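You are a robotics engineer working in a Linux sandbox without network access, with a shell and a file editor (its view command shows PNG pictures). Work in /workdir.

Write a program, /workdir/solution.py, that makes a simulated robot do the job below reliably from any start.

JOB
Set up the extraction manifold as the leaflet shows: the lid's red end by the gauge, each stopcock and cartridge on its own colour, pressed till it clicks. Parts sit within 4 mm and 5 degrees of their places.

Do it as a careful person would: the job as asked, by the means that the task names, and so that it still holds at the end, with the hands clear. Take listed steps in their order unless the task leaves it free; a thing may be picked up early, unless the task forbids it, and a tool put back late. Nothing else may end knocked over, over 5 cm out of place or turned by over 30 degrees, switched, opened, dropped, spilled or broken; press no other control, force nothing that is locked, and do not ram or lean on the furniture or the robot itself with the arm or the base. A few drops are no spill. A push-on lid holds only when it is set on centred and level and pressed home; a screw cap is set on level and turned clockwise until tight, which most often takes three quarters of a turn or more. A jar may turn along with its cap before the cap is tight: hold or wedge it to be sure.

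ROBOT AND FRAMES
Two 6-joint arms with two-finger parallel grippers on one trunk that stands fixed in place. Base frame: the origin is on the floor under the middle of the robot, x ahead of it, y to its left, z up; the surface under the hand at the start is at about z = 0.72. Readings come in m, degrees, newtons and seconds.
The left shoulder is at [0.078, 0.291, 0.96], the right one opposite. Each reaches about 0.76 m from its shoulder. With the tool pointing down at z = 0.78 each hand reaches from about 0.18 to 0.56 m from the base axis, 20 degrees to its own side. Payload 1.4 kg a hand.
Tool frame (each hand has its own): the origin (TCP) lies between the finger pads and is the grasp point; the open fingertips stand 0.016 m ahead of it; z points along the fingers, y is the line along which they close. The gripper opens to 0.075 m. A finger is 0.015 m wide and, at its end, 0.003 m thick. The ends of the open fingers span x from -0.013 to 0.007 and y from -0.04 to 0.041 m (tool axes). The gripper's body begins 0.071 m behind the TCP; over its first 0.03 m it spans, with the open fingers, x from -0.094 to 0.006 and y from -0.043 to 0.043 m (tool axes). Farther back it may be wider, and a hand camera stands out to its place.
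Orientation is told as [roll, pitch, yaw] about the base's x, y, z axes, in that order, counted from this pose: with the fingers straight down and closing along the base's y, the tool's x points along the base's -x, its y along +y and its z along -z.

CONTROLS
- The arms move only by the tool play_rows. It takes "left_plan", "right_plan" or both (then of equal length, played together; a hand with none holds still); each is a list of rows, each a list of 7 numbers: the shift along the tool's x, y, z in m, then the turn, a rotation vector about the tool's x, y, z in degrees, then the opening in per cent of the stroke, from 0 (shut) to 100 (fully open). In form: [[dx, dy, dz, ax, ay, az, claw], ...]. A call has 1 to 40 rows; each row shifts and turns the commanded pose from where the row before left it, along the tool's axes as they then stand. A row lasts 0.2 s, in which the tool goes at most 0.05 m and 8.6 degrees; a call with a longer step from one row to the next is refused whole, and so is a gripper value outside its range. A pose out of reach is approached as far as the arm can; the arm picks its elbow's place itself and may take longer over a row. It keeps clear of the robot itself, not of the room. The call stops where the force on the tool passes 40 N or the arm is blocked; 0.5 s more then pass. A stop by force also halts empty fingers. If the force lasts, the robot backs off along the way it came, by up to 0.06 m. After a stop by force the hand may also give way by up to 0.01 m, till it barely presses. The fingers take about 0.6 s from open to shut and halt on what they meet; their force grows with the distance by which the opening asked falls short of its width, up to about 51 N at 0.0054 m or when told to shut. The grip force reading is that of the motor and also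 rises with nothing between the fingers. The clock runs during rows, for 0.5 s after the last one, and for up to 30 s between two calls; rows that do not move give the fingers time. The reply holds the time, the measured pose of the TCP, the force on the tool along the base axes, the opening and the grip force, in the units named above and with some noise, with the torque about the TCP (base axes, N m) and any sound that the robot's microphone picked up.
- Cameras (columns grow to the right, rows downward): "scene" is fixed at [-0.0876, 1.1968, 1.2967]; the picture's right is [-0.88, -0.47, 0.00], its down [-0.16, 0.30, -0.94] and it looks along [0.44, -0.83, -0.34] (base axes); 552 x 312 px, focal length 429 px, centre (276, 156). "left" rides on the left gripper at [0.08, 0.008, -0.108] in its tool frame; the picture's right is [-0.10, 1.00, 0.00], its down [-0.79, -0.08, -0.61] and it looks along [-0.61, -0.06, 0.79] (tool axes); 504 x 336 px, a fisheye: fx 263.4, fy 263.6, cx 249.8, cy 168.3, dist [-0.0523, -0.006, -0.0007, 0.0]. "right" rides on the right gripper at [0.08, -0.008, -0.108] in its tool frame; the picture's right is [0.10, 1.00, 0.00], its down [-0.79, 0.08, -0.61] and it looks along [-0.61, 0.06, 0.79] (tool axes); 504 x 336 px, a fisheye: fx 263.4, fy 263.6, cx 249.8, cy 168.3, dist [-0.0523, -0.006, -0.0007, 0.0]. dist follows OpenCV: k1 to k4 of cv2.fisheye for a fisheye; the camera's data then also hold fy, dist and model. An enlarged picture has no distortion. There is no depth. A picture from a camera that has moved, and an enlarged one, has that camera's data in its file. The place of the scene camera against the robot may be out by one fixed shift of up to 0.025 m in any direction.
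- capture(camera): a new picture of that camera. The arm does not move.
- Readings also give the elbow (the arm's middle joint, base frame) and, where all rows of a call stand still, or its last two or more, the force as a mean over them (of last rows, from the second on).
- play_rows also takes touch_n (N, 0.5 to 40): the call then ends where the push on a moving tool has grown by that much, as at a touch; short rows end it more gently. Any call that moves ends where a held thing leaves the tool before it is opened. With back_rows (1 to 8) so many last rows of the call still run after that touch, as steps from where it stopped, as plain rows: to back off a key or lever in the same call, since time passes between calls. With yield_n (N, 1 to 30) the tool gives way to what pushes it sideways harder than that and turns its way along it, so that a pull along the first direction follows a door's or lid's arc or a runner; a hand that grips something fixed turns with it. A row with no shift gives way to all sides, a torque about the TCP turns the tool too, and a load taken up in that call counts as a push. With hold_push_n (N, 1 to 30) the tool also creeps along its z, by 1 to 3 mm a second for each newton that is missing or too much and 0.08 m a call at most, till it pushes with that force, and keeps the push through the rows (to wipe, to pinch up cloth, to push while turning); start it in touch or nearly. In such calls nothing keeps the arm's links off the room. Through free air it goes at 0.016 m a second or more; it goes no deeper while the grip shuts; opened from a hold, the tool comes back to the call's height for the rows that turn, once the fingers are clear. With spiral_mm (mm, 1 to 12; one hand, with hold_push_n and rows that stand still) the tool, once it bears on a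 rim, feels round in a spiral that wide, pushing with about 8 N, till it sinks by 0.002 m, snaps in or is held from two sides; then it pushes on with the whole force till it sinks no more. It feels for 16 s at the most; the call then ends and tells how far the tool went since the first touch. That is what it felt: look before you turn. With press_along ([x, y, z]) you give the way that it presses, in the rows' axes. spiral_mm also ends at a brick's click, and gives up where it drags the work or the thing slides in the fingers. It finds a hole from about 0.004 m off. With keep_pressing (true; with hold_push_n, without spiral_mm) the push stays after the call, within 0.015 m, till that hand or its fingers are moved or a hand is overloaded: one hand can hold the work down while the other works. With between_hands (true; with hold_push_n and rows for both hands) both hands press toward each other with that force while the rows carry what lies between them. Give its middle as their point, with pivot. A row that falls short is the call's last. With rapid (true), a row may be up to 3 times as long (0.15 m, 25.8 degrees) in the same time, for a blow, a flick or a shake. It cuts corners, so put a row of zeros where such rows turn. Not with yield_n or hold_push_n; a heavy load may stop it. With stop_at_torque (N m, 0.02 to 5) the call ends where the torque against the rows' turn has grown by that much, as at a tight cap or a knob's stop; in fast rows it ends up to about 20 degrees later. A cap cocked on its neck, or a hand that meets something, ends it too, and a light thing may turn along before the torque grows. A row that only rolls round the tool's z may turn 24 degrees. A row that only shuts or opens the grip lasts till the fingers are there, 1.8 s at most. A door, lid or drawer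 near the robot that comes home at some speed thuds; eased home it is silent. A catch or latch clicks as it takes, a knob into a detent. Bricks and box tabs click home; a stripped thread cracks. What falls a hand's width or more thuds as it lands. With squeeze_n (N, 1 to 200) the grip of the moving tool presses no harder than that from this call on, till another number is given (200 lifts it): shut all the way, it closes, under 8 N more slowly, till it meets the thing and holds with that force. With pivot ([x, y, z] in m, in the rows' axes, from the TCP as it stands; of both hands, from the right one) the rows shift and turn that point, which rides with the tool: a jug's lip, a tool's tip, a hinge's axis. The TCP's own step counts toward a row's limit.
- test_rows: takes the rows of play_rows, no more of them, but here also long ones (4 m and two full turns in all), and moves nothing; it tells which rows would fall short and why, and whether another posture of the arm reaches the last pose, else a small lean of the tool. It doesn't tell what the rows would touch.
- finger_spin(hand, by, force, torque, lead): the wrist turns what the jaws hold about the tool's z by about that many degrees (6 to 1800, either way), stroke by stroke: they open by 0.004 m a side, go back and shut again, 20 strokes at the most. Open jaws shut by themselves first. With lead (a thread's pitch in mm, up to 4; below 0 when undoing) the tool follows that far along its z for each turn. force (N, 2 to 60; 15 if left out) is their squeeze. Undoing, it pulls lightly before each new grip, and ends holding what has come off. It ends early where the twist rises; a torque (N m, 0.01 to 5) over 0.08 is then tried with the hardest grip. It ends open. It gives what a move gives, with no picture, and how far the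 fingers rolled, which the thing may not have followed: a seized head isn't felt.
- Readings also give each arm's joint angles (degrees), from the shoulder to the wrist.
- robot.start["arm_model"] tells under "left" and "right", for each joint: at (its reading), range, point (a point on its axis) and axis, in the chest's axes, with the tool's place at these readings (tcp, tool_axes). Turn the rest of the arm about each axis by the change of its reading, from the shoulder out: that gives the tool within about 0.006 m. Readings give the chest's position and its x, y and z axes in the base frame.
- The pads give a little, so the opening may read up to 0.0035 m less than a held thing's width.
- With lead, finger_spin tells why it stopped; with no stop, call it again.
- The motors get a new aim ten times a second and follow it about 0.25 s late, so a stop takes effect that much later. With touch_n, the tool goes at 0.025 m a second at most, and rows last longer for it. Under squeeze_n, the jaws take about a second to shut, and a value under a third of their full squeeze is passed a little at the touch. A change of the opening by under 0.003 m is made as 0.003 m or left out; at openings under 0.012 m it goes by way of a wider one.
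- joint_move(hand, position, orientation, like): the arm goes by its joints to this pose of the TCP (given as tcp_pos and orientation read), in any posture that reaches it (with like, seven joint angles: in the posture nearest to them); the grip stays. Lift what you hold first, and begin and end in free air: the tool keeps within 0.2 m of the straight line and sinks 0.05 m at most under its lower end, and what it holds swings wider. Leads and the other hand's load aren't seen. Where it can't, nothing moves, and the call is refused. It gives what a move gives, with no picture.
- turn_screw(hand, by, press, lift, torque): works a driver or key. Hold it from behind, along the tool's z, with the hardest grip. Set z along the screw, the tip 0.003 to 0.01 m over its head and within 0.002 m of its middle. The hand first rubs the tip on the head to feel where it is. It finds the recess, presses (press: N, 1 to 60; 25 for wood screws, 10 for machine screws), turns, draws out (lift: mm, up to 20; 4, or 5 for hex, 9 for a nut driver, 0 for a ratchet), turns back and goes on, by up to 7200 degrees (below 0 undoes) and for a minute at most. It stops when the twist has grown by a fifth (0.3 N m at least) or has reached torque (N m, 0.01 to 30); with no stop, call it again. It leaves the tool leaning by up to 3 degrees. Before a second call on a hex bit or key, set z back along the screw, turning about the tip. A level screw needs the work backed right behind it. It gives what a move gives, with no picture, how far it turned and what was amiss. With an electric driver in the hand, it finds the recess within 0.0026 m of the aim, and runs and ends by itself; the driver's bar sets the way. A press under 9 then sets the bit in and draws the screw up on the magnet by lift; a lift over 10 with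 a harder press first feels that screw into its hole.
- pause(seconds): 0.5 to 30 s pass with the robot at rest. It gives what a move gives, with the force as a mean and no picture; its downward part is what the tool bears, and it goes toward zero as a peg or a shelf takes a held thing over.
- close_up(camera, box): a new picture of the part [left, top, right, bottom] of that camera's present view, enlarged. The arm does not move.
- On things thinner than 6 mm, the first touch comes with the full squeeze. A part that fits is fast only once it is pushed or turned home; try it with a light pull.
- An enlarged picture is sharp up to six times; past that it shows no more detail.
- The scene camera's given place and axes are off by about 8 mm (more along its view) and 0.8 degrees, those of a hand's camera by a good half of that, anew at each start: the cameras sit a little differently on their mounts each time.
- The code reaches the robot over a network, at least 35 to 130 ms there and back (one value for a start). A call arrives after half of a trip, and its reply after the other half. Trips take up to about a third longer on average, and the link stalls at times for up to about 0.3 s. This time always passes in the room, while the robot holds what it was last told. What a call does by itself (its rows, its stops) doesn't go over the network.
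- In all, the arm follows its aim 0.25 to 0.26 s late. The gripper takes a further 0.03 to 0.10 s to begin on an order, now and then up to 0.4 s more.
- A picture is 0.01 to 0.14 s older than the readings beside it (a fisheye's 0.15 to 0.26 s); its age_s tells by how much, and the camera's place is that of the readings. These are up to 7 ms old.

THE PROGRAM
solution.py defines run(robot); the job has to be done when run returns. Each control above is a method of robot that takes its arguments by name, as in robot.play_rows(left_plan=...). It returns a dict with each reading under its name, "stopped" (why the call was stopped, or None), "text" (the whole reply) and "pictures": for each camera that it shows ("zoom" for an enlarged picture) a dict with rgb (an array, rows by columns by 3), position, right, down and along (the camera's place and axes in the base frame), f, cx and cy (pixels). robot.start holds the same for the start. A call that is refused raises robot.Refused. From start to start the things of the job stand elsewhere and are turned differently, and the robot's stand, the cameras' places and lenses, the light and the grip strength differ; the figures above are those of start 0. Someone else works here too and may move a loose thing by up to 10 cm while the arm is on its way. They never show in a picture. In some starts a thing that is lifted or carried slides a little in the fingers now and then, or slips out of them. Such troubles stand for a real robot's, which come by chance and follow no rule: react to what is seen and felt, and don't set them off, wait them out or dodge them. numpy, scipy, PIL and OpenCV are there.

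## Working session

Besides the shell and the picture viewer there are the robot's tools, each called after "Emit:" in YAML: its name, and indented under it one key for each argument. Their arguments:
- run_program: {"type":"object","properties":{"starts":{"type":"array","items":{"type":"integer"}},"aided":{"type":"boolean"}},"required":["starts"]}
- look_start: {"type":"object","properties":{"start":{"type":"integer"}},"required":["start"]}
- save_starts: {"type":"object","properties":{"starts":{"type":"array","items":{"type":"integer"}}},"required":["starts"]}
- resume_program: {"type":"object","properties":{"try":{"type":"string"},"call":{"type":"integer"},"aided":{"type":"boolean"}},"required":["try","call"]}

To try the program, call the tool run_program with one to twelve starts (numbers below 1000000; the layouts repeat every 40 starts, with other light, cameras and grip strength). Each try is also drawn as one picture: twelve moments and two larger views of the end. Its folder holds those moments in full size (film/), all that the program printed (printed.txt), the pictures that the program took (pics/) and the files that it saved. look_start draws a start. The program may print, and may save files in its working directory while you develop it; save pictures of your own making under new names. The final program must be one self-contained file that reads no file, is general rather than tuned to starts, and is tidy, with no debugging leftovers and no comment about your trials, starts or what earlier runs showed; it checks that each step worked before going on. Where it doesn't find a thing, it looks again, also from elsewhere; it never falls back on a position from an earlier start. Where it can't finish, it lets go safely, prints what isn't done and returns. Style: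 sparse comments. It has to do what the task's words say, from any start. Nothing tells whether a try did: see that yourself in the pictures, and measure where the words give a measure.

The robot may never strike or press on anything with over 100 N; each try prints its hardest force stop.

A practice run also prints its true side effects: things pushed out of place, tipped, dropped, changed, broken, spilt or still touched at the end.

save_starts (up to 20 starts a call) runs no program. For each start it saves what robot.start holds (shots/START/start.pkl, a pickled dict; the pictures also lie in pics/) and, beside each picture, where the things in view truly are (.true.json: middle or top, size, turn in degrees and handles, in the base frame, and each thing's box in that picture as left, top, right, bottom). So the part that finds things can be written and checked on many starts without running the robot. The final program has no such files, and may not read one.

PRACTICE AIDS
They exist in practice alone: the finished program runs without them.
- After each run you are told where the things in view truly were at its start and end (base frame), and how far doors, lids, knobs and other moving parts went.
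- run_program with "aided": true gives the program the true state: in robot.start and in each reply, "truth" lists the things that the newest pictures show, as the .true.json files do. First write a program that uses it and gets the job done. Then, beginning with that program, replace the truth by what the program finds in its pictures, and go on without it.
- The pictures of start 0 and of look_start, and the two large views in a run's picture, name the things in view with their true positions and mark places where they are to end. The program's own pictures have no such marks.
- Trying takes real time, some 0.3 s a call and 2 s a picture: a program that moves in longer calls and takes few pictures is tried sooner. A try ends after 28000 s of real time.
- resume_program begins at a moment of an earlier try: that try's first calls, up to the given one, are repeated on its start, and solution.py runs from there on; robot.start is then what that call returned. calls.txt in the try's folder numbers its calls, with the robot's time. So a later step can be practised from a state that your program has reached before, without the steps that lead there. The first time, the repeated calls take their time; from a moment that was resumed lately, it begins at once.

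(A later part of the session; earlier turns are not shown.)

```bash
cd /workdir && ls -la . src exp && wc -l src/*.py && cat src/10_base.py src/20_arm.py
```

```text
.:
total 188
drwxr-xr-x 10 agent agent   4096 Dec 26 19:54 .
drwxr-xr-x 22 root  root    4096 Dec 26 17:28 ..
-rw-r--r--  1 agent agent    443 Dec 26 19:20 build.py
-rw-r--r--  1 agent agent   4113 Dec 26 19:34 dev.py
drwxr-xr-x  2 agent agent   4096 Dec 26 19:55 exp
-rw-r--r--  1 agent agent    895 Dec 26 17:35 lay.py
-rw-r--r--  1 agent agent   2103 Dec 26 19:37 mock.py
-rw-r--r--  1 agent agent    624 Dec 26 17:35 mont.py
drwxr-xr-x  3 agent agent   4096 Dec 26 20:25 old
drwxr-xr-x  2 agent agent   4096 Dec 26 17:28 pics
drwxr-xr-x 39 agent agent   4096 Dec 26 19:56 runs
drwxr-xr-x 24 agent agent   4096 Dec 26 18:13 shots
-rw-r--r--  1 agent agent 101817 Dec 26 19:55 solution.py
drwxr-xr-x  2 agent agent   4096 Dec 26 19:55 src
drwxr-xr-x  3 agent agent   4096 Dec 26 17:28 start0
-rw-r--r--  1 agent agent    376 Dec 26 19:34 t44.py
-rw-r--r--  1 agent agent    141 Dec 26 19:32 t45.py
-rw-r--r--  1 agent agent   1472 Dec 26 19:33 t46.py
-rw-r--r--  1 agent agent    467 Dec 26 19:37 t47.py
-rw-r--r--  1 agent agent   1219 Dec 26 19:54 t50.py
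drwxr-xr-x  2 agent agent   4096 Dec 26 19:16 v

exp:
total 16
drwxr-xr-x  2 agent agent 4096 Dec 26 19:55 .
drwxr-xr-x 10 agent agent 4096 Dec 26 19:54 ..
-rw-r--r--  1 agent agent  384 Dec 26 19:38 a.py
-rw-r--r--  1 agent agent 3366 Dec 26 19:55 b.py

src:
total 136
drwxr-xr-x  2 agent agent  4096 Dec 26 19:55 .
drwxr-xr-x 10 agent agent  4096 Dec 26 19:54 ..
-rw-r--r--  1 agent agent  6785 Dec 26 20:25 10_base.py
-rw-r--r--  1 agent agent 11746 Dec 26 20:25 20_arm.py
-rw-r--r--  1 agent agent 10416 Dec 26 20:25 30_view.py
-rw-r--r--  1 agent agent  7255 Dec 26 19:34 35_shapes.py
-rw-r--r--  1 agent agent  3137 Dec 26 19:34 36_models.py
-rw-r--r--  1 agent agent 11191 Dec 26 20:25 40_fit.py
-rw-r--r--  1 agent agent  8819 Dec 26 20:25 50_find.py
-rw-r--r--  1 agent agent  8181 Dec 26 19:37 60_space.py
-rw-r--r--  1 agent agent  5556 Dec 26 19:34 62_grips.py
-rw-r--r--  1 agent agent  3613 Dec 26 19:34 64_routes.py
-rw-r--r--  1 agent agent  6104 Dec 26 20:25 70_bench.py
-rw-r--r--  1 agent agent  5666 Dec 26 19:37 72_eyes.py
-rw-r--r--  1 agent agent  8244 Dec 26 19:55 75_hands.py
-rw-r--r--  1 agent agent  2556 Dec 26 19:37 80_job.py
-rw-r--r--  1 agent agent  5737 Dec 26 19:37 90_dev.py
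   205 src/10_base.py
   267 src/20_arm.py
   220 src/30_view.py
   147 src/35_shapes.py
    48 src/36_models.py
   222 src/40_fit.py
   171 src/50_find.py
   168 src/60_space.py
   129 src/62_grips.py
    78 src/64_routes.py
   118 src/70_bench.py
   112 src/72_eyes.py
   163 src/75_hands.py
    54 src/80_job.py
   132 src/90_dev.py
  2234 total
"""Sets up the extraction manifold: carrier, vials, lid, stopcocks, cartridges."""
import math
import os
from copy import copy
from dataclasses import dataclass, field, replace
from functools import cache, cached_property
from itertools import combinations, product

os.environ.setdefault("OPENBLAS_NUM_THREADS", "1")

import cv2
import numpy as np

cv2.setNumThreads(1)

DEG = math.pi / 180
EX, EY, EZ = np.eye(3)
TABLE = 0.72
SIDES = {"left": 1, "right": -1}


class Failed(Exception):
    """A step did not work out."""


# ---------------------------------------------------------------- geometry

def norm(v):
    return np.sqrt((np.asarray(v) ** 2).sum(-1))


def unit(v):
    return np.asarray(v) / (norm(v)[..., None] + 1e-12)


def cross(a, b):
    a, b = np.asarray(a), np.asarray(b)
    return np.stack([a[..., 1] * b[..., 2] - a[..., 2] * b[..., 1],
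                     a[..., 2] * b[..., 0] - a[..., 0] * b[..., 2],
                     a[..., 0] * b[..., 1] - a[..., 1] * b[..., 0]], -1)


def skew(v):
    return cross(np.eye(3), np.asarray(v)[..., None, :])


def wrap(angle):
    return (angle + math.pi) % (2 * math.pi) - math.pi


def turn(axis, angle):
    """Rotation about axis 0, 1 or 2; the angle may be an array."""
    i, j = (axis + 1) % 3, (axis + 2) % 3
    R = np.zeros(np.shape(angle) + (3, 3))
    R[..., axis, axis] = 1
    R[..., i, i] = R[..., j, j] = np.cos(angle)
    R[..., j, i] = np.sin(angle)
    R[..., i, j] = -R[..., j, i]
    return R


def rot(vector):
    K, angle = skew(vector), norm(vector)[..., None, None] / math.pi
    return np.eye(3) + np.sinc(angle) * K + np.sinc(angle / 2) ** 2 / 2 * K @ K


def rotvec(R):
    v = np.array([R[2, 1] - R[1, 2], R[0, 2] - R[2, 0], R[1, 0] - R[0, 1]]) / 2
    sine, cosine = norm(v), (np.trace(R) - 1) / 2
    if sine < 1e-4 and cosine < 0:
        return cv2.Rodrigues(np.ascontiguousarray(R))[0].ravel()
    return v * (math.atan2(sine, cosine) / (sine + 1e-15))


def pose(R=None, p=(0, 0, 0)):
    R, p = np.eye(3) if R is None else R, np.asarray(p, float)
    T = np.zeros(np.broadcast_shapes(R.shape[:-2], p.shape[:-1]) + (4, 4))
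    T[..., :3, :3], T[..., :3, 3], T[..., 3, 3] = R, p, 1
    return T


def flat(x, y, z, yaw):
    return pose(turn(2, yaw), (x, y, z))


def inv(T):
    R = np.swapaxes(T[..., :3, :3], -1, -2)
    return pose(R, -(R @ T[..., :3, 3:])[..., 0])


def apply(T, points):
    return np.asarray(points) @ T[:3, :3].T + T[:3, 3]


def shifted(T, shift):
    return pose(T[..., :3, :3], T[..., :3, 3] + shift)


def turned(T, vector, about):
    R = rot(vector)
    return pose(R @ T[:3, :3], about + R @ (T[:3, 3] - about))


def motion(twist, about):
    """The rigid motion with this shift of a point and this turn round it."""
    R = rot(twist[..., 3:])
    return pose(R, about + twist[..., :3] - R @ about)


def twist_of(change, about):
    return np.r_[apply(change, about) - about, rotvec(change[:3, :3])]


def yaw_of(T):
    return math.atan2(T[1, 0], T[0, 0])


def heading(angle):
    return np.array([math.cos(angle), math.sin(angle), 0.0])


def frame_along(z, x_hint):
    z = unit(z)
    x = unit(x_hint - z * (z @ x_hint))
    return np.stack([x, cross(z, x), z], 1)


# -------------------------------------------------------------- kinematics

DOWN = np.diag([-1.0, 1.0, -1.0])
WRIST_TO_TCP = np.array([0.044, 0.0, 0.16626])
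UPPER_ARM, FOREARM, WRIST_LINK = 0.26412, (-0.0601, 0.24503), 0.07422
LOW = np.array([-148, -88, 2, -88, 2, -118]) * DEG
HIGH = np.array([173, 118, 175, 88, 178, 118]) * DEG
STIFFNESS = np.array([80, 80, 80, 10, 10, 10.0])
# A finger's outline in the tool's x and z, with its thickness there.
FINGER = [(0.0055, 0.016, 0.002), (-0.009, 0.016, 0.002), (0.006, -0.012, 0.0065), (-0.032, -0.012, 0.0065),
          (0.006, -0.052, 0.022), (-0.064, -0.052, 0.022)]
LINK_MASS = np.array([1.4, 1.0, 0.45, 0.4, 0.7])


def shoulder(side):
    return np.array([0.06, 0.3 * SIDES[side], 0.96])


def chain(side, q):
    """Joint origins, joint axes and tool pose; q may be a stack of postures."""
    s, q = SIDES[side], np.asarray(q)
    R1 = turn(2, -s * q[..., 0])
    R2, R3, R4 = (R1 @ turn(1, q[..., 1:k].sum(-1)) for k in (2, 3, 4))
    R6 = R4 @ turn(0, -s * (q[..., 4] - math.pi / 2)) @ turn(2, -s * q[..., 5])
    p1 = shoulder(side) + 0 * R1[..., 0]
    p2 = p1 + 0.0199 * R1[..., 0]
    p3 = p2 + UPPER_ARM * R2[..., 2]
    p4 = p3 + FOREARM[0] * R3[..., 0] + FOREARM[1] * R3[..., 2]
    p5 = p4 + WRIST_LINK * R4[..., 2]
    origins = np.stack([p1, p2, p3, p4, p5, p5], -2)
    axes = np.stack([-s * R1[..., 2], R1[..., 1], R1[..., 1], R1[..., 1],
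                     -s * R4[..., 0], -s * R6[..., 2]], -2)
    return origins, axes, pose(R6, p5 + R6 @ WRIST_TO_TCP)


def fk(side, q):
    return chain(side, q)[2]


def ik(side, T):
    """Joint angles for tool poses, and their slack (rad) to limits and singular postures."""
    s, R = SIDES[side], T[..., :3, :3]
    w = T[..., :3, 3] - R @ WRIST_TO_TCP - shoulder(side)
    azimuth = np.arctan2(w[..., 1], w[..., 0])
    L = turn(2, -azimuth) @ R
    lean = -np.arcsin(np.clip(L[..., 1, 2], -1, 1))
    pitch = np.arctan2(L[..., 0, 2], L[..., 2, 2]) % (2 * math.pi)
    M = turn(0, -lean) @ turn(1, -pitch) @ L
    r = np.hypot(w[..., 0], w[..., 1]) - 0.0199 - WRIST_LINK * np.sin(pitch)
    z = w[..., 2] - WRIST_LINK * np.cos(pitch)
    fore = math.hypot(*FOREARM)
    c = (r * r + z * z - UPPER_ARM ** 2 - fore ** 2) / (2 * UPPER_ARM * fore)
    bend = np.arccos(np.clip(c, -1, 1))
    q2 = np.arctan2(r, z) - np.arctan2(fore * np.sin(bend), UPPER_ARM + fore * np.cos(bend))
    q3 = bend + math.atan2(-FOREARM[0], FOREARM[1])
    q = np.stack([-s * azimuth, q2, q3, pitch - q2 - q3, math.pi / 2 - s * lean,
                  -s * np.arctan2(M[..., 1, 0], M[..., 0, 0])], -1)
    slack = np.minimum(np.minimum(q - LOW, HIGH - q).min(-1), 72 * DEG - abs(lean))
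    return q, np.minimum(slack, (bend - 12 * DEG) / 2 - np.maximum(c - 1, 0))


def jacobian(side, q, point=(0, 0, 0)):
    """Rows: velocity of a point given in the tool frame, then angular velocity."""
    origins, axes, T = chain(side, q)
    point = T[..., :3, 3] + T[..., :3, :3] @ point
    return np.swapaxes(np.concatenate([cross(axes, point[..., None, :] - origins), axes], -1), -1, -2)


def gravity_torque(side, q):
    origins, axes, T = chain(side, q)
    wrist, ahead = origins[..., 4, :], T[..., :3, 2]
    centres = np.stack([(origins[..., k, :] + origins[..., k + 1, :]) / 2 for k in (1, 2, 3)]
                       + [wrist + 0.02 * ahead, wrist + 0.075 * ahead + 0.005 * T[..., :3, 0]], -2)
    borne = LINK_MASS * (np.arange(1, 6) >= np.arange(6)[:, None])
    lever = borne @ centres - borne.sum(1)[:, None] * origins
    return (cross(lever, -9.81 * EZ) * axes).sum(-1)


# ------------------------------------------------------------------ the arms

SAG = np.array([0, 0.05, 0.07, 0.2, 0.3, 0]) * DEG
LASH = np.array([0.12, 0.05, 0.03, 0.07, 0.1, 0.16]) * DEG
LOADED_LASH = np.array([0, 0.04, 0.0, 0.13, 0.08, 0.07]) * DEG
DRAG = np.array([0.3, 0.3, 0.4, 0.55, 0.72, 0.52]) * DEG
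DRAG_PER_NM = np.array([0, 0.11, 0.11, 0.45, 0.3, 0]) * DEG
# How far a nudge of each joint tends to go wrong: going on, and turning back.
SCATTER = np.array([[0.06, 0.2, 0.2, 0.06, 0.06, 0.07], [0.2, 0.35, 0.35, 0.14, 0.14, 0.15]]) * DEG
NUDGES = [list(joints) for count in range(1, 6) for joints in combinations((0, 2, 3, 4, 5), count)]
STROKE = 0.075
LEAN = turned(np.eye(4), (0, -1.1 * DEG, 0), np.array([0.28, 0, TABLE]))


def read_pose(reply, side):
    roll, pitch, yaw = np.array(reply[side + "_orientation"]) * DEG
    return pose(turn(2, yaw) @ turn(1, pitch) @ turn(0, roll) @ DOWN, reply[side + "_tcp_pos"])


class Arm:
    """One soft arm. Callers deal in true poses; offsets, sag and friction are made up for here."""

    def __init__(self, robot, side):
        self.robot, self.side = robot, side
        self.offset, self.base, self.bias = np.zeros(6), LEAN, np.zeros(3)
        self.claw, self.way = 100.0, np.zeros(6)
        self.held, self.grasp, self.width, self.weight, self.clicked = None, np.eye(4), 0.0, 0.0, False
        # Lag of each joint behind its command: (drag + drag per N m * load) * way + bias.
        self.lag = np.stack([DRAG, DRAG_PER_NM, np.zeros(6)], 1)
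        self.lag_cov = np.array([np.diag([0.25 * DEG, 0.3 * k + 1e-6, 0.3 * DEG]) ** 2 for k in DRAG_PER_NM])
        self.read(robot.start)
        self.resync()
        picture = robot.start["pictures"][side]
        self.mount = inv(read_pose(robot.start, side)) @ picture_pose(picture)
        self.lens, self.cast = Lens(picture), np.ones(3, np.float32)

    # -- where it is

    def read(self, reply):
        self.reply, side = reply, self.side
        q = np.array(reply[side + "_joint angles"])[[0, 1, 3, 4, 5, 6]] * DEG
        J = jacobian(side, q)[:3]
        miss = np.array(reply[side + "_tcp_pos"]) - fk(side, q)[:3, 3]
        self.motor = q + J.T @ np.linalg.solve(J @ J.T + 0.05 * np.eye(3), miss)
        self.gap = reply[side + "_finger_gap"]
        self.clicked |= "snap" in reply["text"] or "click" in reply["text"]
        self.correct(0)

    def correct(self, shift):
        """Takes note that hereabouts the tool is off by this much."""
        self.base, self.bias = shifted(self.base, shift), self.bias + shift
        if self.held:
            self.held.pose = self.tool @ inv(self.grasp)

    def resync(self):
        self.aim = self.motor.copy()
        self.aim_pose = fk(self.side, self.aim)

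    def wind(self, q, way):
        """How far the links stand from the motors."""
        torque = gravity_torque(self.side, q)
        return self.offset + SAG * torque + LOADED_LASH * np.tanh(torque / 0.05) - LASH * way

    @property
    def q(self):
        return self.motor + self.wind(self.motor, self.way)

    @property
    def tool(self):
        return self.fk(self.q)

    def fk(self, q):
        return self.base @ fk(self.side, q)

    def ik(self, T):
        return ik(self.side, inv(self.base) @ T)

    def jacobian(self, q, point):
        return np.kron(np.eye(2), self.base[:3, :3]) @ jacobian(self.side, q, point)

    # -- what it holds

    def hold(self, thing, place):
        self.held, thing.pose, self.grasp = thing, place, inv(place) @ self.tool

    @property
    def tip(self):
        """The held thing's lower end in the tool frame."""
        return inv(self.grasp)[:3, 3]

    @property
    def emptied(self):
        return self.claw == 0 and self.gap < self.width - 0.005

    def tool_for(self, station, height):
        return shifted(station.pose, height * EZ) @ self.grasp

    def set_gap(self, gap):
        self.claw = float(np.clip(100 * gap / STROKE, 0, 100))

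    def grip(self, gap, rows):
        self.set_gap(gap)
        self.send([self.aim] * rows)

    # -- friction

    def _lag_terms(self, q, way):
        load = abs(gravity_torque(self.side, q))
        return np.stack([way, way * load, np.ones_like(load)], -1)

    def lead(self, q, way):
        """How far the command must lie beyond the motors to move them this way."""
        borne = self.weight * self.jacobian(q, self.tip)[..., 2, :] / STIFFNESS if self.weight else 0
        return (self._lag_terms(q, way) * self.lag).sum(-1) + borne

    def command(self, q, way):
        return q - self.wind(q, way) + self.lead(q, way)

    @property
    def stray(self):
        """How the present lag differs from the expected one."""
        return self.aim - self.motor - self.lead(self.motor, self.way)

    def learn(self, before):
        moved = (self.motor - before) * self.way > 0.3 * DEG
        terms, miss = self._lag_terms(self.motor, self.way), self.stray
        for j in np.flatnonzero(moved & (abs(miss) < 1.2 * DEG) & (not self.weight)):
            self.lag_cov[j][2, 2] += (0.03 * DEG) ** 2
            spread = self.lag_cov[j] @ terms[j]
            gain = spread / (terms[j] @ spread + (0.2 * DEG) ** 2)
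            self.lag[j] += gain * miss[j]
            self.lag_cov[j] -= np.outer(gain, spread)

    def aims_for(self, path):
        """Commands that make the links follow these joint angles; joints that needn't move are eased."""
        path, ways = np.array(path), []
        here, way = self.q, self.way.copy()
        for k, q in enumerate(path):
            soon = path[min(k + 2, len(path) - 1)] - here
            way = np.where(abs(soon) > 0.1 * DEG, np.sign(soon), way)
            here = np.where((q - here) * way > 0, q, here)
            ways.append(way)
        still = (abs(path - self.q) <= 0.1 * DEG).all(0)
        eased = (self.aim + self.motor + self.lead(self.motor, 0 * way)) / 2
        self.way = way
        return np.where(still, eased, self.command(path, np.array(ways)))

    # -- moving

    def rows(self, aims):
        """Rows of play_rows that lead through these commanded joint angles."""
        rows = []
        for aim in aims:
            aim = np.clip(aim, LOW + [0, 0, 14 * DEG, 0, 0, 0], HIGH)
            step = inv(self.aim_pose) @ fk(self.side, aim)
            parts = int(max(norm(step[:3, 3]) / 0.046, norm(rotvec(step[:3, :3])) / (8 * DEG))) + 1
            for k in range(1, parts + 1):
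                T = fk(self.side, self.aim + (aim - self.aim) * k / parts)
                step = inv(self.aim_pose) @ T
                rows.append([*step[:3, 3].tolist(), *(rotvec(step[:3, :3]) / DEG).tolist(), self.claw])
                self.aim_pose = T
            self.aim = aim
        return rows

    def send(self, aims):
        note_aims(self, aims)
        return play({self: self.rows(aims)})

    def follow(self, path, free=True):
        before = self.motor
        stopped = self.send(self.aims_for([*path, path[-1]]))
        if free and not stopped:
            self.learn(before)
        return stopped

    def joint_path(self, goal, start, pace):
        T = fk(self.side, np.linspace(start, goal, 9))
        steps = inv(T[:-1]) @ T[1:]
        need = max(norm(steps[:, :3, 3]).max() / 0.04, max(norm(rotvec(s[:3, :3])) for s in steps) / (7 * DEG))
        return list(np.linspace(start, goal, int(8 * need / pace) + 2)[1:])

    def glide(self, goal, step=0.01, free=True):
        """Moves the tool along a straight line."""
        start = self.tool
        twist = twist_of(goal @ inv(start), start[:3, 3])
        count = int(max(norm(twist[:3]) / step, norm(twist[3:]) / (4 * DEG))) + 1
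        poses = motion(np.linspace(0, 1, count + 1)[1:, None] * twist, start[:3, 3]) @ start
        return self.follow(self.ik(poses)[0], free)

    def rise(self, height, step=0.008, free=False):
        return self.glide(shifted(self.tool, height * EZ), step, free)

    def swung(self, q, point, height):
        """The posture in which the shoulder alone has brought a point of the tool to this height."""
        q = q.copy()
        for _ in range(3):
            q[1] += (height - apply(self.fk(q), point)[2]) / self.jacobian(q, point)[2, 1]
        return q

    def above(self, goal, point, height):
        return self.swung(self.ik(goal)[0], point, apply(goal, point)[2] + height)

    def dip(self, point, height):
        """Moves the shoulder alone, so that the tool keeps to a known arc however the joint sticks."""
        count = int(abs(apply(self.tool, point)[2] - height) / 0.005) + 1
        return self.follow(np.linspace(self.q, self.swung(self.q, point, height), count + 1)[1:], False)

    def take_aim(self, goal, point, within, turn_within, tries=5):
        """Nudges as few joints as will do, till a dip would bring a point of the tool to its place in the goal."""
        scale = np.r_[within, within, 0.006, np.ones(3) * turn_within]
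        for tried in range(tries + 1):
            q = self.swung(self.q, point, apply(goal, point)[2])
            T, J = self.fk(q), self.jacobian(q, point)
            miss = twist_of(goal @ inv(T), apply(T, point)) / scale
            effect = (J - np.outer(J[:, 1] * (1, 1, 0, 1, 1, 1), J[2] / J[2, 1])) / scale[:, None]
            least, change = miss @ miss, np.zeros(6)
            if tried == tries or norm(miss[:2]) < 1 and norm(miss[3:]) < 1.5:
                break
            for joints in NUDGES:
                step = np.zeros(6)
                step[joints] = np.linalg.lstsq(effect[:, joints], miss, rcond=None)[0]
                scatter = np.where(step * self.way > 0, *SCATTER) * (step != 0) * norm(effect.T)
                cost = norm(effect @ step - miss) ** 2 + scatter @ scatter * (0.3 if tried < 2 else 1)
                if cost < least and abs(step).max() < 12 * DEG:
                    least, change = cost, step
            if not change.any():
                break
            note_nudge(self, miss * scale, change)
            self.nudge(change)
        note("aimed", tried, 1000 * (miss * scale)[:2], (miss * scale)[3:] / DEG)

    def nudge(self, change):
        way = np.where(change == 0, self.way, np.sign(change))
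        spare = np.where(way == self.way, np.clip(self.stray * way, -0.1 * DEG, 0.5 * DEG), 0) * way
        aim = np.where(change == 0, self.aim, self.command(self.q + change, way) + spare)
        self.way = way
        self.send([aim] * 2)

    def press(self, goal, push, at, rows=3):
        """Makes for a pose, with a push at a point of the tool that grows over the rows."""
        q = self.ik(goal)[0]
        self.way = np.where(abs(q - self.q) > 0.1 * DEG, np.sign(q - self.q), self.way)
        aim = self.command(q, self.way) + push @ self.jacobian(q, at)[:3] / STIFFNESS
        return self.send([*np.linspace(self.aim, aim, rows + 1)[1:], aim])


def play(plans):
    """Plays the rows of one or both arms; tells why they were stopped, if they were."""
    length = max(len(rows) for rows in plans.values())
    for first in range(0, length, 40):
        count = min(40, length - first)
        named = {arm.side + "_plan": (rows[first:] + [[0] * 6 + [arm.claw]] * count)[:count]
                 for arm, rows in plans.items()}
        reply = next(iter(plans)).robot.play_rows(**named)
        for arm in plans:
            arm.read(reply)
            if reply["stopped"]:
                arm.resync()
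        note_reply(reply, plans)
        for arm in plans:
            if arm.held and reply["stopped"] and not arm.emptied:
                arm.read(arm.robot.pause(seconds=1))
            if arm.held and arm.emptied:
                raise Failed(f"the {arm.held.kind} left the fingers")
        if reply["stopped"]:
            return reply["stopped"]
    return None
```

```bash
cd /workdir && cat src/30_view.py src/35_shapes.py src/36_models.py
```

```text
# ---------------------------------------------------------------- the cameras

OFFSET_SPREAD = np.array([1.2, 0.5, 0.7, 1.8, 1.6, 2.2]) * DEG
MOUNT_SPREAD = np.array([0.003] * 3 + [0.45 * DEG] * 3)
WOBBLE = np.array([0.1, 0.06, 0.06, 0.08, 0.08, 0.12]) * DEG
OPEN_TIPS = np.array([[0.0028, -0.04, 0.015], [0.0038, 0.04, 0.015]])


def picture_pose(picture):
    u, _, vt = np.linalg.svd(np.array([picture["right"], picture["down"], picture["along"]]).T)
    return pose(u @ vt, picture["position"])


def sample(image, pixels, how=cv2.INTER_LINEAR):
    """The image at these pixels; zero outside."""
    shape = pixels.shape[:-1]
    count = math.prod(shape)
    grid = np.full((count // 1024 + 1, 1024, 2), -9, np.float32)
    grid.reshape(-1, 2)[:count] = np.clip(pixels.reshape(-1, 2), -9, 2000)
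    return cv2.remap(image, grid, None, how).reshape((-1,) + image.shape[2:])[:count].reshape(shape + image.shape[2:])


class Lens:
    def __init__(self, picture):
        self.f = np.array([picture["f"], picture.get("fy", picture["f"])])
        self.centre = np.array([picture["cx"], picture["cy"]]) - 0.5
        self.dist = picture["dist"] if picture.get("model") == "fisheye" else None
        self.size = np.array(picture["rgb"].shape[1::-1])

    def _stretch(self, angle):
        a = angle * angle
        return 1 + a * (self.dist[0] + a * (self.dist[1] + a * (self.dist[2] + a * self.dist[3])))

    def project(self, X):
        if self.dist is None:
            return self.centre + self.f * X[..., :2] / np.maximum(X[..., 2:], 1e-6)
        r = np.hypot(X[..., 0], X[..., 1]) + 1e-12
        angle = np.minimum(np.arctan2(r, X[..., 2]), 1.6)
        return self.centre + self.f * X[..., :2] * (angle * self._stretch(angle) / r)[..., None]

    def rays(self, pixels):
        xy = (np.asarray(pixels) - self.centre) / self.f
        if self.dist is None:
            return unit(np.concatenate([xy, np.ones_like(xy[..., :1])], -1))
        angle = r = np.minimum(norm(xy)[..., None], 1.3) + 1e-12
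        for _ in range(8):
            angle = r / self._stretch(angle)
        return unit(np.concatenate([xy * np.sin(angle) / r, np.cos(angle)], -1))

    def slope(self, X):
        """How the pixels move with the points."""
        here = self.project(X)
        return np.stack([(self.project(X + 1e-6 * axis) - here) / 1e-6 for axis in np.eye(3)], -1)


def hand_mask(lens, mount, gap):
    """Where a hand's camera sees past its gripper."""
    mask = np.ones(lens.size[::-1], np.uint8)
    if lens.dist is not None:
        mask[:] = 0
        cv2.circle(mask, lens.centre.round().astype(int), int(0.94 * lens.f[0]), 1, -1)
    blocks = [[(x, s * (gap / 2 + y), z) for x, z, thick in FINGER for y in (-0.0004, thick + 0.0015)] for s in (1, -1)]
    blocks.append([(x, y, z) for x in (-0.094, 0.008) for y in (-0.066, 0.066) for z in (-0.052, -0.08)])
    for corners in map(np.array, blocks):
        t = np.linspace(0, 0.5, 4)[:, None, None, None]
        points = (corners * t + corners[:, None] * (1 - t)).reshape(-1, 3)
        pixels = np.clip(lens.project(apply(inv(mount), points)), -5000, 5000)
        cv2.fillConvexPoly(mask, cv2.convexHull(pixels.round().astype(np.int32)), 0)
    return cv2.erode(mask, np.ones((5, 5)), borderValue=0)


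class View:
    """A hand camera's picture with the place it was taken from."""

    def __init__(self, picture, arm, other_arm=(np.zeros((0, 3)), np.zeros(0))):
        self.rgb, self.lens, self.arm, self.other_arm = picture["rgb"], Lens(picture), arm, other_arm
        self.motor, self.way, self.gap = arm.motor, arm.way, arm.gap
        self.place()

    def place(self, nudge=0.0):
        self.q = self.motor + self.arm.wind(self.motor, self.way) + nudge
        self.pose = self.arm.fk(self.q) @ self.arm.mount

    @property
    def eye(self):
        return self.pose[:3, 3]

    def moved(self, change):
        view = copy(self)
        view.pose, view.mask, view.balanced = change @ self.pose, self.mask, self.balanced
        return view

    @cached_property
    def mask(self):
        return hand_mask(self.lens, self.arm.mount, self.gap)

    @cached_property
    def balanced(self):
        """The picture with the bench at about 1 in each channel."""
        rgb = self.rgb.astype(np.float32) / self.arm.cast
        thin = rgb[::4, ::4][self.mask[::4, ::4] > 0]
        plain = thin[np.ptp(thin, axis=1) < 0.12 * thin.max(1)].mean(1)
        return rgb / np.float32(np.clip(np.median(np.r_[plain, 160]), 120, 200))

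    def local(self, points):
        return (np.asarray(points) - self.eye) @ self.pose[:3, :3]

    def project(self, points):
        return self.lens.project(self.local(points))

    def rays(self, pixels):
        return self.lens.rays(pixels) @ self.pose[:3, :3].T

    def sees(self, pixels):
        return sample(self.mask, pixels, cv2.INTER_NEAREST) > 0


def fingertips(views):
    """The pixels of the open fingertips, which stay dark whatever passes behind them."""
    bright = np.sort([v.rgb.max(2) for v in views], 0)[-3].astype(np.float32)
    tips = []
    for u, v in views[0].lens.project(apply(inv(views[0].arm.mount), OPEN_TIPS)).round().astype(int):
        patch = cv2.resize(bright[v - 30:v + 30, u - 30:u + 30], None, fx=4, fy=4, interpolation=cv2.INTER_CUBIC)
        dark = patch < np.percentile(patch, [3, 60]).mean()
        _, labels, stats, _ = cv2.connectedComponentsWithStats(dark.astype(np.uint8))
        top = np.argwhere(labels == 1 + stats[1:, 4].argmax())[:480, ::-1]
        tips.append((top.mean(0) + 0.5) / 4 - 30.5 + (u, v))
    return np.array(tips)


def features(view):
    mask = cv2.erode(hand_mask(view.lens, view.arm.mount, view.gap), np.ones((9, 9)))
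    sift = cv2.SIFT_create(900, 3, 0.02, 10, 1.3, cv2.CV_32F, True)
    keys, marks = sift.detectAndCompute(cv2.cvtColor(view.rgb, cv2.COLOR_RGB2GRAY), mask)
    if marks is None:
        return np.zeros((0, 3)), np.zeros((0, 128), np.float32)
    return view.lens.rays([k.pt for k in keys]), np.sqrt(marks / (marks.sum(1, keepdims=True) + 1e-6))


def match_features(views):
    """Likely matches: two views, the rays in their cameras, and the features' numbers in the first."""
    found, pairs = [features(v) for v in views], []
    for i, j in combinations(range(len(views)), 2):
        (rays_i, marks_i), (rays_j, marks_j) = found[i], found[j]
        base = views[j].eye - views[i].eye
        if min(len(rays_i), len(rays_j)) < 10 or norm(base) < 0.02:
            continue
        alike = marks_i @ marks_j.T
        a, b = np.arange(len(alike)), alike.argmax(1)
        best, mutual = alike[a, b], alike.argmax(0)[b] == a
        alike[a, b] = 0
        distinct = 1 - best < 0.68 * (1 - alike.max(1))
        U, V = rays_i @ views[i].pose[:3, :3].T, rays_j[b] @ views[j].pose[:3, :3].T
        meet = (abs(cross(U, V) @ unit(base)) < 0.2) & ((U - V) @ unit(base) > -0.05)
        a = a[mutual & distinct & meet]
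        if len(a) >= 8:
            pairs.append((i, j, rays_i[a], rays_j[b[a]], a))
    return pairs


def calibrate(arms, views):
    """Fits joint offsets and camera mounts so that the rays of matched features meet."""
    pairs = match_features(views)
    mounts = [arm.mount for arm in arms]
    tips = [fingertips([v for v in views if v.arm is arm]) for arm in arms]
    spread = np.concatenate([OFFSET_SPREAD, MOUNT_SPREAD] * 2 + [WOBBLE] * len(views))
    x = np.zeros(len(spread))
    for scale in np.r_[np.geomspace(0.06, 0.0015, 14), [0.0015] * 5]:
        H, g = np.diag(spread ** -2.0), x / spread ** 2
        for k, arm in enumerate(arms):
            own = slice(12 * k + 6, 12 * k + 12)
            arm.offset = x[12 * k:12 * k + 6].copy()
            arm.mount = mounts[k] @ pose(rot(x[own][3:]), x[own][:3])
            X = apply(inv(arm.mount), OPEN_TIPS)
            slope = arm.lens.slope(X)
            J = np.concatenate([-slope, slope @ skew(X)], -1).reshape(4, 6) / 0.4
            H[own, own] += J.T @ J
            g[own] += J.T @ (arm.lens.project(X) - tips[k]).ravel() / 0.4
        moves = np.zeros((len(views), 6, len(x)))
        for i, v in enumerate(views):
            own, k = slice(24 + 6 * i, 30 + 6 * i), 12 * arms.index(v.arm)
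            v.place(x[own])
            moves[i, :, own] = moves[i, :, k:k + 6] = v.arm.jacobian(v.q, v.arm.mount[:3, 3])
            moves[i, :3, k + 6:k + 9] = moves[i, 3:, k + 9:k + 12] = v.pose[:3, :3]
        for i, j, U, V, _ in pairs:
            U, V = U @ views[i].pose[:3, :3].T, V @ views[j].pose[:3, :3].T
            t, n = views[j].eye - views[i].eye, cross(U, V)
            across = 2 * t - U * (U @ t)[:, None] - V * (V @ t)[:, None]
            size = np.sqrt(across @ t + 1e-6)[:, None]
            miss = (n @ t)[:, None] / size
            by_t = n - miss * across / size
            J = np.hstack([-by_t, cross(U, cross(V, t)), by_t, cross(V, cross(t, U))]) / size
            weight = (scale ** 2 / (scale ** 2 + miss ** 2)) ** 2 / (4 * scale * 0.0015)
            M = np.vstack([moves[i], moves[j]])
            H += M.T @ (J.T @ (J * weight)) @ M
            g += M.T @ (J.T @ (miss * weight))[:, 0]
        x -= np.linalg.solve(H, g)
    return landmarks(views, pairs)


def landmarks(views, pairs):
    """The points on which at least three views agree."""
    guesses = {}
    for i, j, U, V, numbers in pairs:
        U, V = U @ views[i].pose[:3, :3].T, V @ views[j].pose[:3, :3].T
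        t, c = views[j].eye - views[i].eye, np.minimum((U * V).sum(1), 0.9999)
        along_u, along_v = (U @ t - c * (V @ t)) / (1 - c * c), (c * (U @ t) - V @ t) / (1 - c * c)
        P = U * along_u[:, None]
        good = (c < 0.985) & (along_u > 0.1) & (along_v > 0.1) & (norm(P - t - V * along_v[:, None]) < 0.002)
        for number, point in zip(numbers[good], P[good] + views[i].eye):
            guesses.setdefault((i, number), []).append(point)
    points = [np.median(g, 0) for g in guesses.values() if len(g) > 1 and np.ptp(g, axis=0).max() < 0.008]
    return np.array(points).reshape(-1, 3)


def bench_cast(views):
    """The camera's colour cast, from the grey bench."""
    bench = np.stack(np.meshgrid(np.arange(0.3, 0.7, 0.01), np.arange(-0.4, 0.5, 0.01), TABLE), -1).reshape(-1, 3)
    seen = np.concatenate([sample(v.rgb, pixels[v.sees(pixels)]) for v in views for pixels in [v.project(bench)]]) + 1.0
    return np.median(seen / seen.mean(1, keepdims=True), 0).astype(np.float32)
# ------------------------------------------------------------------- shapes

COLOURS = ["red", "orange", "yellow", "green", "blue", "purple"]
WHITE, GREY, DARK, AMBER, GLASS, BRASS, GLOSS, OWN = range(6, 14)
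UNKNOWN = -1

# Each paint's hue and its width, least and most saturation, least and most brightness.
PAINTS = np.array([
    (1.5, 9, 0.3, 9, 0.3, 9), (21.5, 9, 0.33, 9, 0.45, 9), (47, 11, 0.3, 9, 0.4, 9),
    (135, 18, 0.29, 9, 0.2, 9), (224, 18, 0.25, 9, 0.2, 9), (270.5, 18, 0.2, 9, 0.2, 9),
    (0, 999, -9, 0.2, 0.55, 9), (0, 999, -9, 0.16, 0.25, 1.3), (0, 999, -9, 9, -9, 0.8),
    (0, 999, -9, 9, -9, 0.8), (145, 45, 0.06, 0.32, 0.3, 1.5), (55, 25, 0.25, 9, 0.3, 9),
    (0, 999, -9, 9, -9, 9), (0, 999, -9, 9, -9, 9)], np.float32)


def hsv_of(rgb):
    return cv2.cvtColor(np.asarray(rgb, np.float32).reshape(-1, 1, 3), cv2.COLOR_RGB2HSV).reshape(rgb.shape)


def likeness(paint, hsv):
    """From 0 to 1: how well these colours suit the paint."""
    hue, width, least, most, dimmest, brightest = np.moveaxis(PAINTS[paint], -1, 0)
    h, s, v = np.moveaxis(hsv, -1, 0)
    margin = np.minimum((width - abs((h - hue + 180) % 360 - 180)) / (0.6 * width), (most - s) / 0.08)
    margin = np.minimum(margin, (s - least) / (0.4 * abs(least)))
    return np.clip(0.5 + np.minimum(margin, np.minimum(v - dimmest, brightest - v) / 0.16), 0, 1)


@dataclass
class Solids:
    """Boxes (size: half lengths) and round solids (size: lower radius, upper radius, half height)."""
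    pose: np.ndarray
    size: np.ndarray
    round: np.ndarray
    paint: np.ndarray
    mark: np.ndarray

    @staticmethod
    def join(groups):
        return Solids(*(np.concatenate(column) for column in zip(*(astuple(g) for g in groups))))

    def __getitem__(self, which):
        return Solids(*(column[which] for column in astuple(self)))

    def __len__(self):
        return len(self.size)

    def bounds(self):
        wide = np.where(self.round, self.size[:, :2].max(1), norm(self.size[:, :2]))
        return self.pose[:, :3, 3], np.hypot(wide, self.size[:, 2])

    def points(self, k, U):
        """Points on solids k, from coordinates that run from -1 to 1."""
        size = self.size[k]
        radius = (size[:, 0] + size[:, 1] + (size[:, 1] - size[:, 0]) * U[:, 2]) / 2
        size[:, :2] = np.where(self.round[k, None], radius[:, None], size[:, :2])
        return np.einsum("nij,nj->ni", self.pose[k, :3, :3], U * size) + self.pose[k, :3, 3]

    def cast(self, eye, rays):
        """For each ray the depth of its first hit, the solid (-1 for none) and the face."""
        centres, radii = self.bounds()
        near = norm(centres - eye) ** 2 - np.maximum(rays @ (centres - eye).T, 0) ** 2 < radii ** 2
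        n, k = np.nonzero(near)
        o = np.einsum("kij,ki->kj", self.pose[:, :3, :3], eye - centres)[k]
        d = np.einsum("nij,ni->nj", self.pose[k, :3, :3], rays[n]) + 1e-12
        size, rounded = self.size[k], self.round[k]
        half = np.where(rounded[:, None], size + (1, 1, 0), size)
        enter, leave = (-np.sign(d) * half - o) / d, ((np.sign(d) * half - o) / d).min(1)
        face, t = enter.argmax(1), enter.max(1)
        taper = (size[:, 1] - size[:, 0]) / (2 * size[:, 2])
        r, dr = size[:, :2].mean(1) + taper * o[:, 2], taper * d[:, 2]
        a = (d[:, :2] ** 2).sum(1) - dr * dr
        b, c = (o[:, :2] * d[:, :2]).sum(1) - r * dr, (o[:, :2] ** 2).sum(1) - r * r
        side = rounded & ((a * t + 2 * b) * t + c > 0)
        wall = (-b - np.sqrt(np.maximum(b * b - a * c, 0))) / (a + 1e-15)
        hit = ~side | ((b * b > a * c) & (wall >= t))
        t, face = np.where(side, wall, t), np.where(side, 0, face)
        order = np.flatnonzero(hit & (t < leave) & (t > 0))
        order = order[np.argsort(-t[order])]
        depth, solid, faces = np.full(len(rays), np.inf), np.full(len(rays), -1), np.zeros(len(rays), int)
        depth[n[order]], solid[n[order]], faces[n[order]] = t[order], k[order], face[order]
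        return depth, solid, faces


def astuple(solids):
    return solids.pose, solids.size, solids.round, solids.paint, solids.mark


def solid(paint, place, size, rounded, mark=False):
    return Solids(place[None], np.array([size]) / 1000, np.array([rounded]), np.array([paint]), np.array([mark]))


def box(paint, length, width, low, high, x=0, y=0):
    """Like all the solids' measures, these are in millimetres."""
    return solid(paint, pose(None, np.array([x, y, (low + high) / 2]) / 1000), (length / 2, width / 2, (high - low) / 2), False)


def tube(paint, radius, low, high, top_radius=None, x=0, y=0, mark=False):
    place = pose(None, np.array([x, y, (low + high) / 2]) / 1000)
    return solid(paint, place, (radius, top_radius or radius, (high - low) / 2), True, mark)


def disc(paint, radius, height, x=0, layer=1):
    """A hole or a printed spot."""
    return tube(paint, radius, height - 0.02, height + 0.02 * layer, x=x, mark=True)


def stub(paint, radius, length, axis, centre):
    """A round solid that lies along x (0) or y (1)."""
    return solid(paint, pose(turn(1 - axis, math.pi / 2), np.array(centre) / 1000), (radius, radius, length / 2), True)


class Shape:
    """Solids, with points along their edges half a millimetre apart."""

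    def __init__(self, *groups):
        self.solids = solids = Solids.join(groups)
        curves = []
        for k, size in enumerate(solids.size):
            if not solids.round[k]:
                for axis, a, b in product(range(3), (-1, 1), (-1, 1)):
                    curves.append((k, 2 * size[axis], lambda t, n=axis, a=a, b=b: np.roll([1.9 * t - 0.95, a + 0 * t, b + 0 * t], n, 0)))
                continue
            for end in (1,) if solids.mark[k] else (-1, 1):
                ring = 2 * math.pi * size[(end + 1) // 2]
                curves.append((k, ring, lambda t, z=end: [np.cos(2 * math.pi * t), np.sin(2 * math.pi * t), z + 0 * t]))
            for side in () if solids.mark[k] else (-1, 1):
                curves.append((k, 2 * size[2], lambda t, s=side: [0 * t, 2 * s + 0 * t, 1.8 * t - 0.9]))
        parts = []
        for k, length, curve in curves:
            count = int(length / 0.0005) + 1
            t = (np.arange(count) + 0.5) / count
            parts.append((np.full(count, k), np.transpose(curve(t)), np.transpose(curve(t + 1 / count))))
        self.k, self.here, self.next = (np.concatenate(column) for column in zip(*parts))
        self.lot = (np.arange(len(self.k)) * 0.618034) % 1

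    def edges(self, eye):
        """Edge points and their successors, with the flanks of round solids as seen from the eye."""
        solids = self.solids
        e = np.einsum("kij,ki->kj", solids.pose[:, :3, :3], eye - solids.pose[:, :3, 3])
        taper = (solids.size[:, 1] - solids.size[:, 0]) / (2 * solids.size[:, 2])
        spread = np.arccos(np.clip((solids.size[:, :2].mean(1) + taper * e[:, 2]) / (norm(e[:, :2]) + 1e-9), -1, 1))
        flank = abs(self.here[:, 1]) > 1.5
        angle = np.arctan2(e[:, 1], e[:, 0])[self.k[flank]] + self.here[flank, 1] / 2 * spread[self.k[flank]]
        here, onward = self.here.copy(), self.next.copy()
        here[flank, :2] = onward[flank, :2] = np.stack([np.cos(angle), np.sin(angle)], 1)
        return here, onward
def row(pitch):
    return (np.arange(6) - 2.5) * pitch


def rack(height, hole):
    return Shape(box(GREY, 236, 44, 0, height), *(disc(DARK, hole, height, x) for x in row(40)))


def luer(paint):
    return tube(paint, 1.3, 0, 1.9, 2.35), tube(paint, 2.35, 1.9, 9)


# A part's z runs up from its tip. The gauge is at the tank's -x end, and so is the lid's red spot.
GAUGE = np.array([-92.5, -65, 58])
FITTINGS = stub(DARK, 16.5, 14, 1, GAUGE), stub(BRASS, 4.5, 20, 0, (-132, 0, 49))
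SHAPES = {
    "tank": Shape(box(GLASS, 242.5, 99.5, 3, 115.5), *FITTINGS,
                  *(tube(DARK, 7.8, 0, 3, x=x, y=y) for x in (-104.5, 104.5) for y in (-35, 35))),
    "carrier": Shape(box(WHITE, 228, 84, 0, 4), box(WHITE, 220, 32, 4, 12.5), box(WHITE, 220, 32, 55, 67),
                     *(box(WHITE, 7, 32, 12.5, 55, x) for x in (-106.5, 106.5)),
                     *(disc(UNKNOWN, 8.45, z, x) for x in row(35) for z in (12.5, 67))),
    "lid": Shape(box(WHITE, 232, 88, 0, 8.8), box(WHITE, 243.5, 99.6, 8.8, 15), box(WHITE, 216, 28, 15, 32),
                 *(disc(paint, radius, 32, x, layer) for colour, x in enumerate(row(35))
                   for paint, radius, layer in ((colour, 11, 1), (WHITE, 3.9, 2), (DARK, 2.3, 3)))),
    "vial rack": rack(32, 8.8), "stopcock rack": rack(18, 2.7), "cartridge rack": rack(32, 7.7),
    "vial": Shape(tube(GLOSS, 7.8, 0, 74), tube(WHITE, 7.8, 74, 82), tube(AMBER, 7.8, 82, 92),
                  disc(UNKNOWN, 7.82, 92), disc(DARK, 6.7, 92, layer=2)),
    "stopcock": Shape(*luer(OWN), tube(OWN, 6.47, 9, 41), disc(OWN, 3.7, 41),
                      stub(WHITE, 4, 5.5, 1, (0, -6.75, 20)), box(WHITE, 3.3, 2.4, 13.2, 26.7, y=-10.7)),
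    "cartridge": Shape(*luer(WHITE), tube(WHITE, 4, 9, 12, 7.5), tube(WHITE, 7.5, 12, 35), tube(OWN, 7.5, 35, 63),
                       tube(WHITE, 7.5, 63, 71), tube(WHITE, 10.5, 71, 73), disc(UNKNOWN, 5.9, 73)),
}
HULLS = {kind: shape.solids[~shape.solids.mark] for kind, shape in SHAPES.items()} | {
    "tank": Solids.join([*FITTINGS, *(box(GLASS, 244, 5, 0, 118, y=y) for y in (-47.5, 47.5)),
                         *(box(GLASS, 5, 100, 0, 118, x) for x in (-119.5, 119.5))]),
    "vial": tube(AMBER, 8, 0, 92),
    "stopcock": Solids.join([tube(OWN, 2.4, 0, 9), tube(OWN, 6.5, 9, 41), box(WHITE, 4, 6, 13, 27, y=-9)]),
    "cartridge": Solids.join([tube(WHITE, 2.4, 0, 9), tube(WHITE, 7.5, 10, 71), tube(WHITE, 10.5, 71, 73)]),
}
EXTENT = {kind: np.array(size) / 1000 for kind, size in {
    "tank": (244, 100, 118), "carrier": (228, 84, 67), "lid": (244, 100, 32),
    "vial rack": (236, 44, 32), "stopcock rack": (236, 44, 18), "cartridge rack": (236, 44, 32),
    "vial": (16, 16, 92), "stopcock": (13, 13, 41), "cartridge": (15, 15, 73)}.items()}
# The height of a part's tip in its rack.
SEAT = {"vial": 0.007, "stopcock": 0.009, "cartridge": 0.007}
SUNK = {kind: EXTENT[kind + " rack"][2] - seat for kind, seat in SEAT.items()}
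# Of a part on its side: the middle of its colour, that point's height, and the slope of its axis.
LYING = {"vial": (0.04, 0.008, 0), "stopcock": (0.025, 0.0065, 0), "cartridge": (0.049, 0.0094, 2.9 * DEG)}
```

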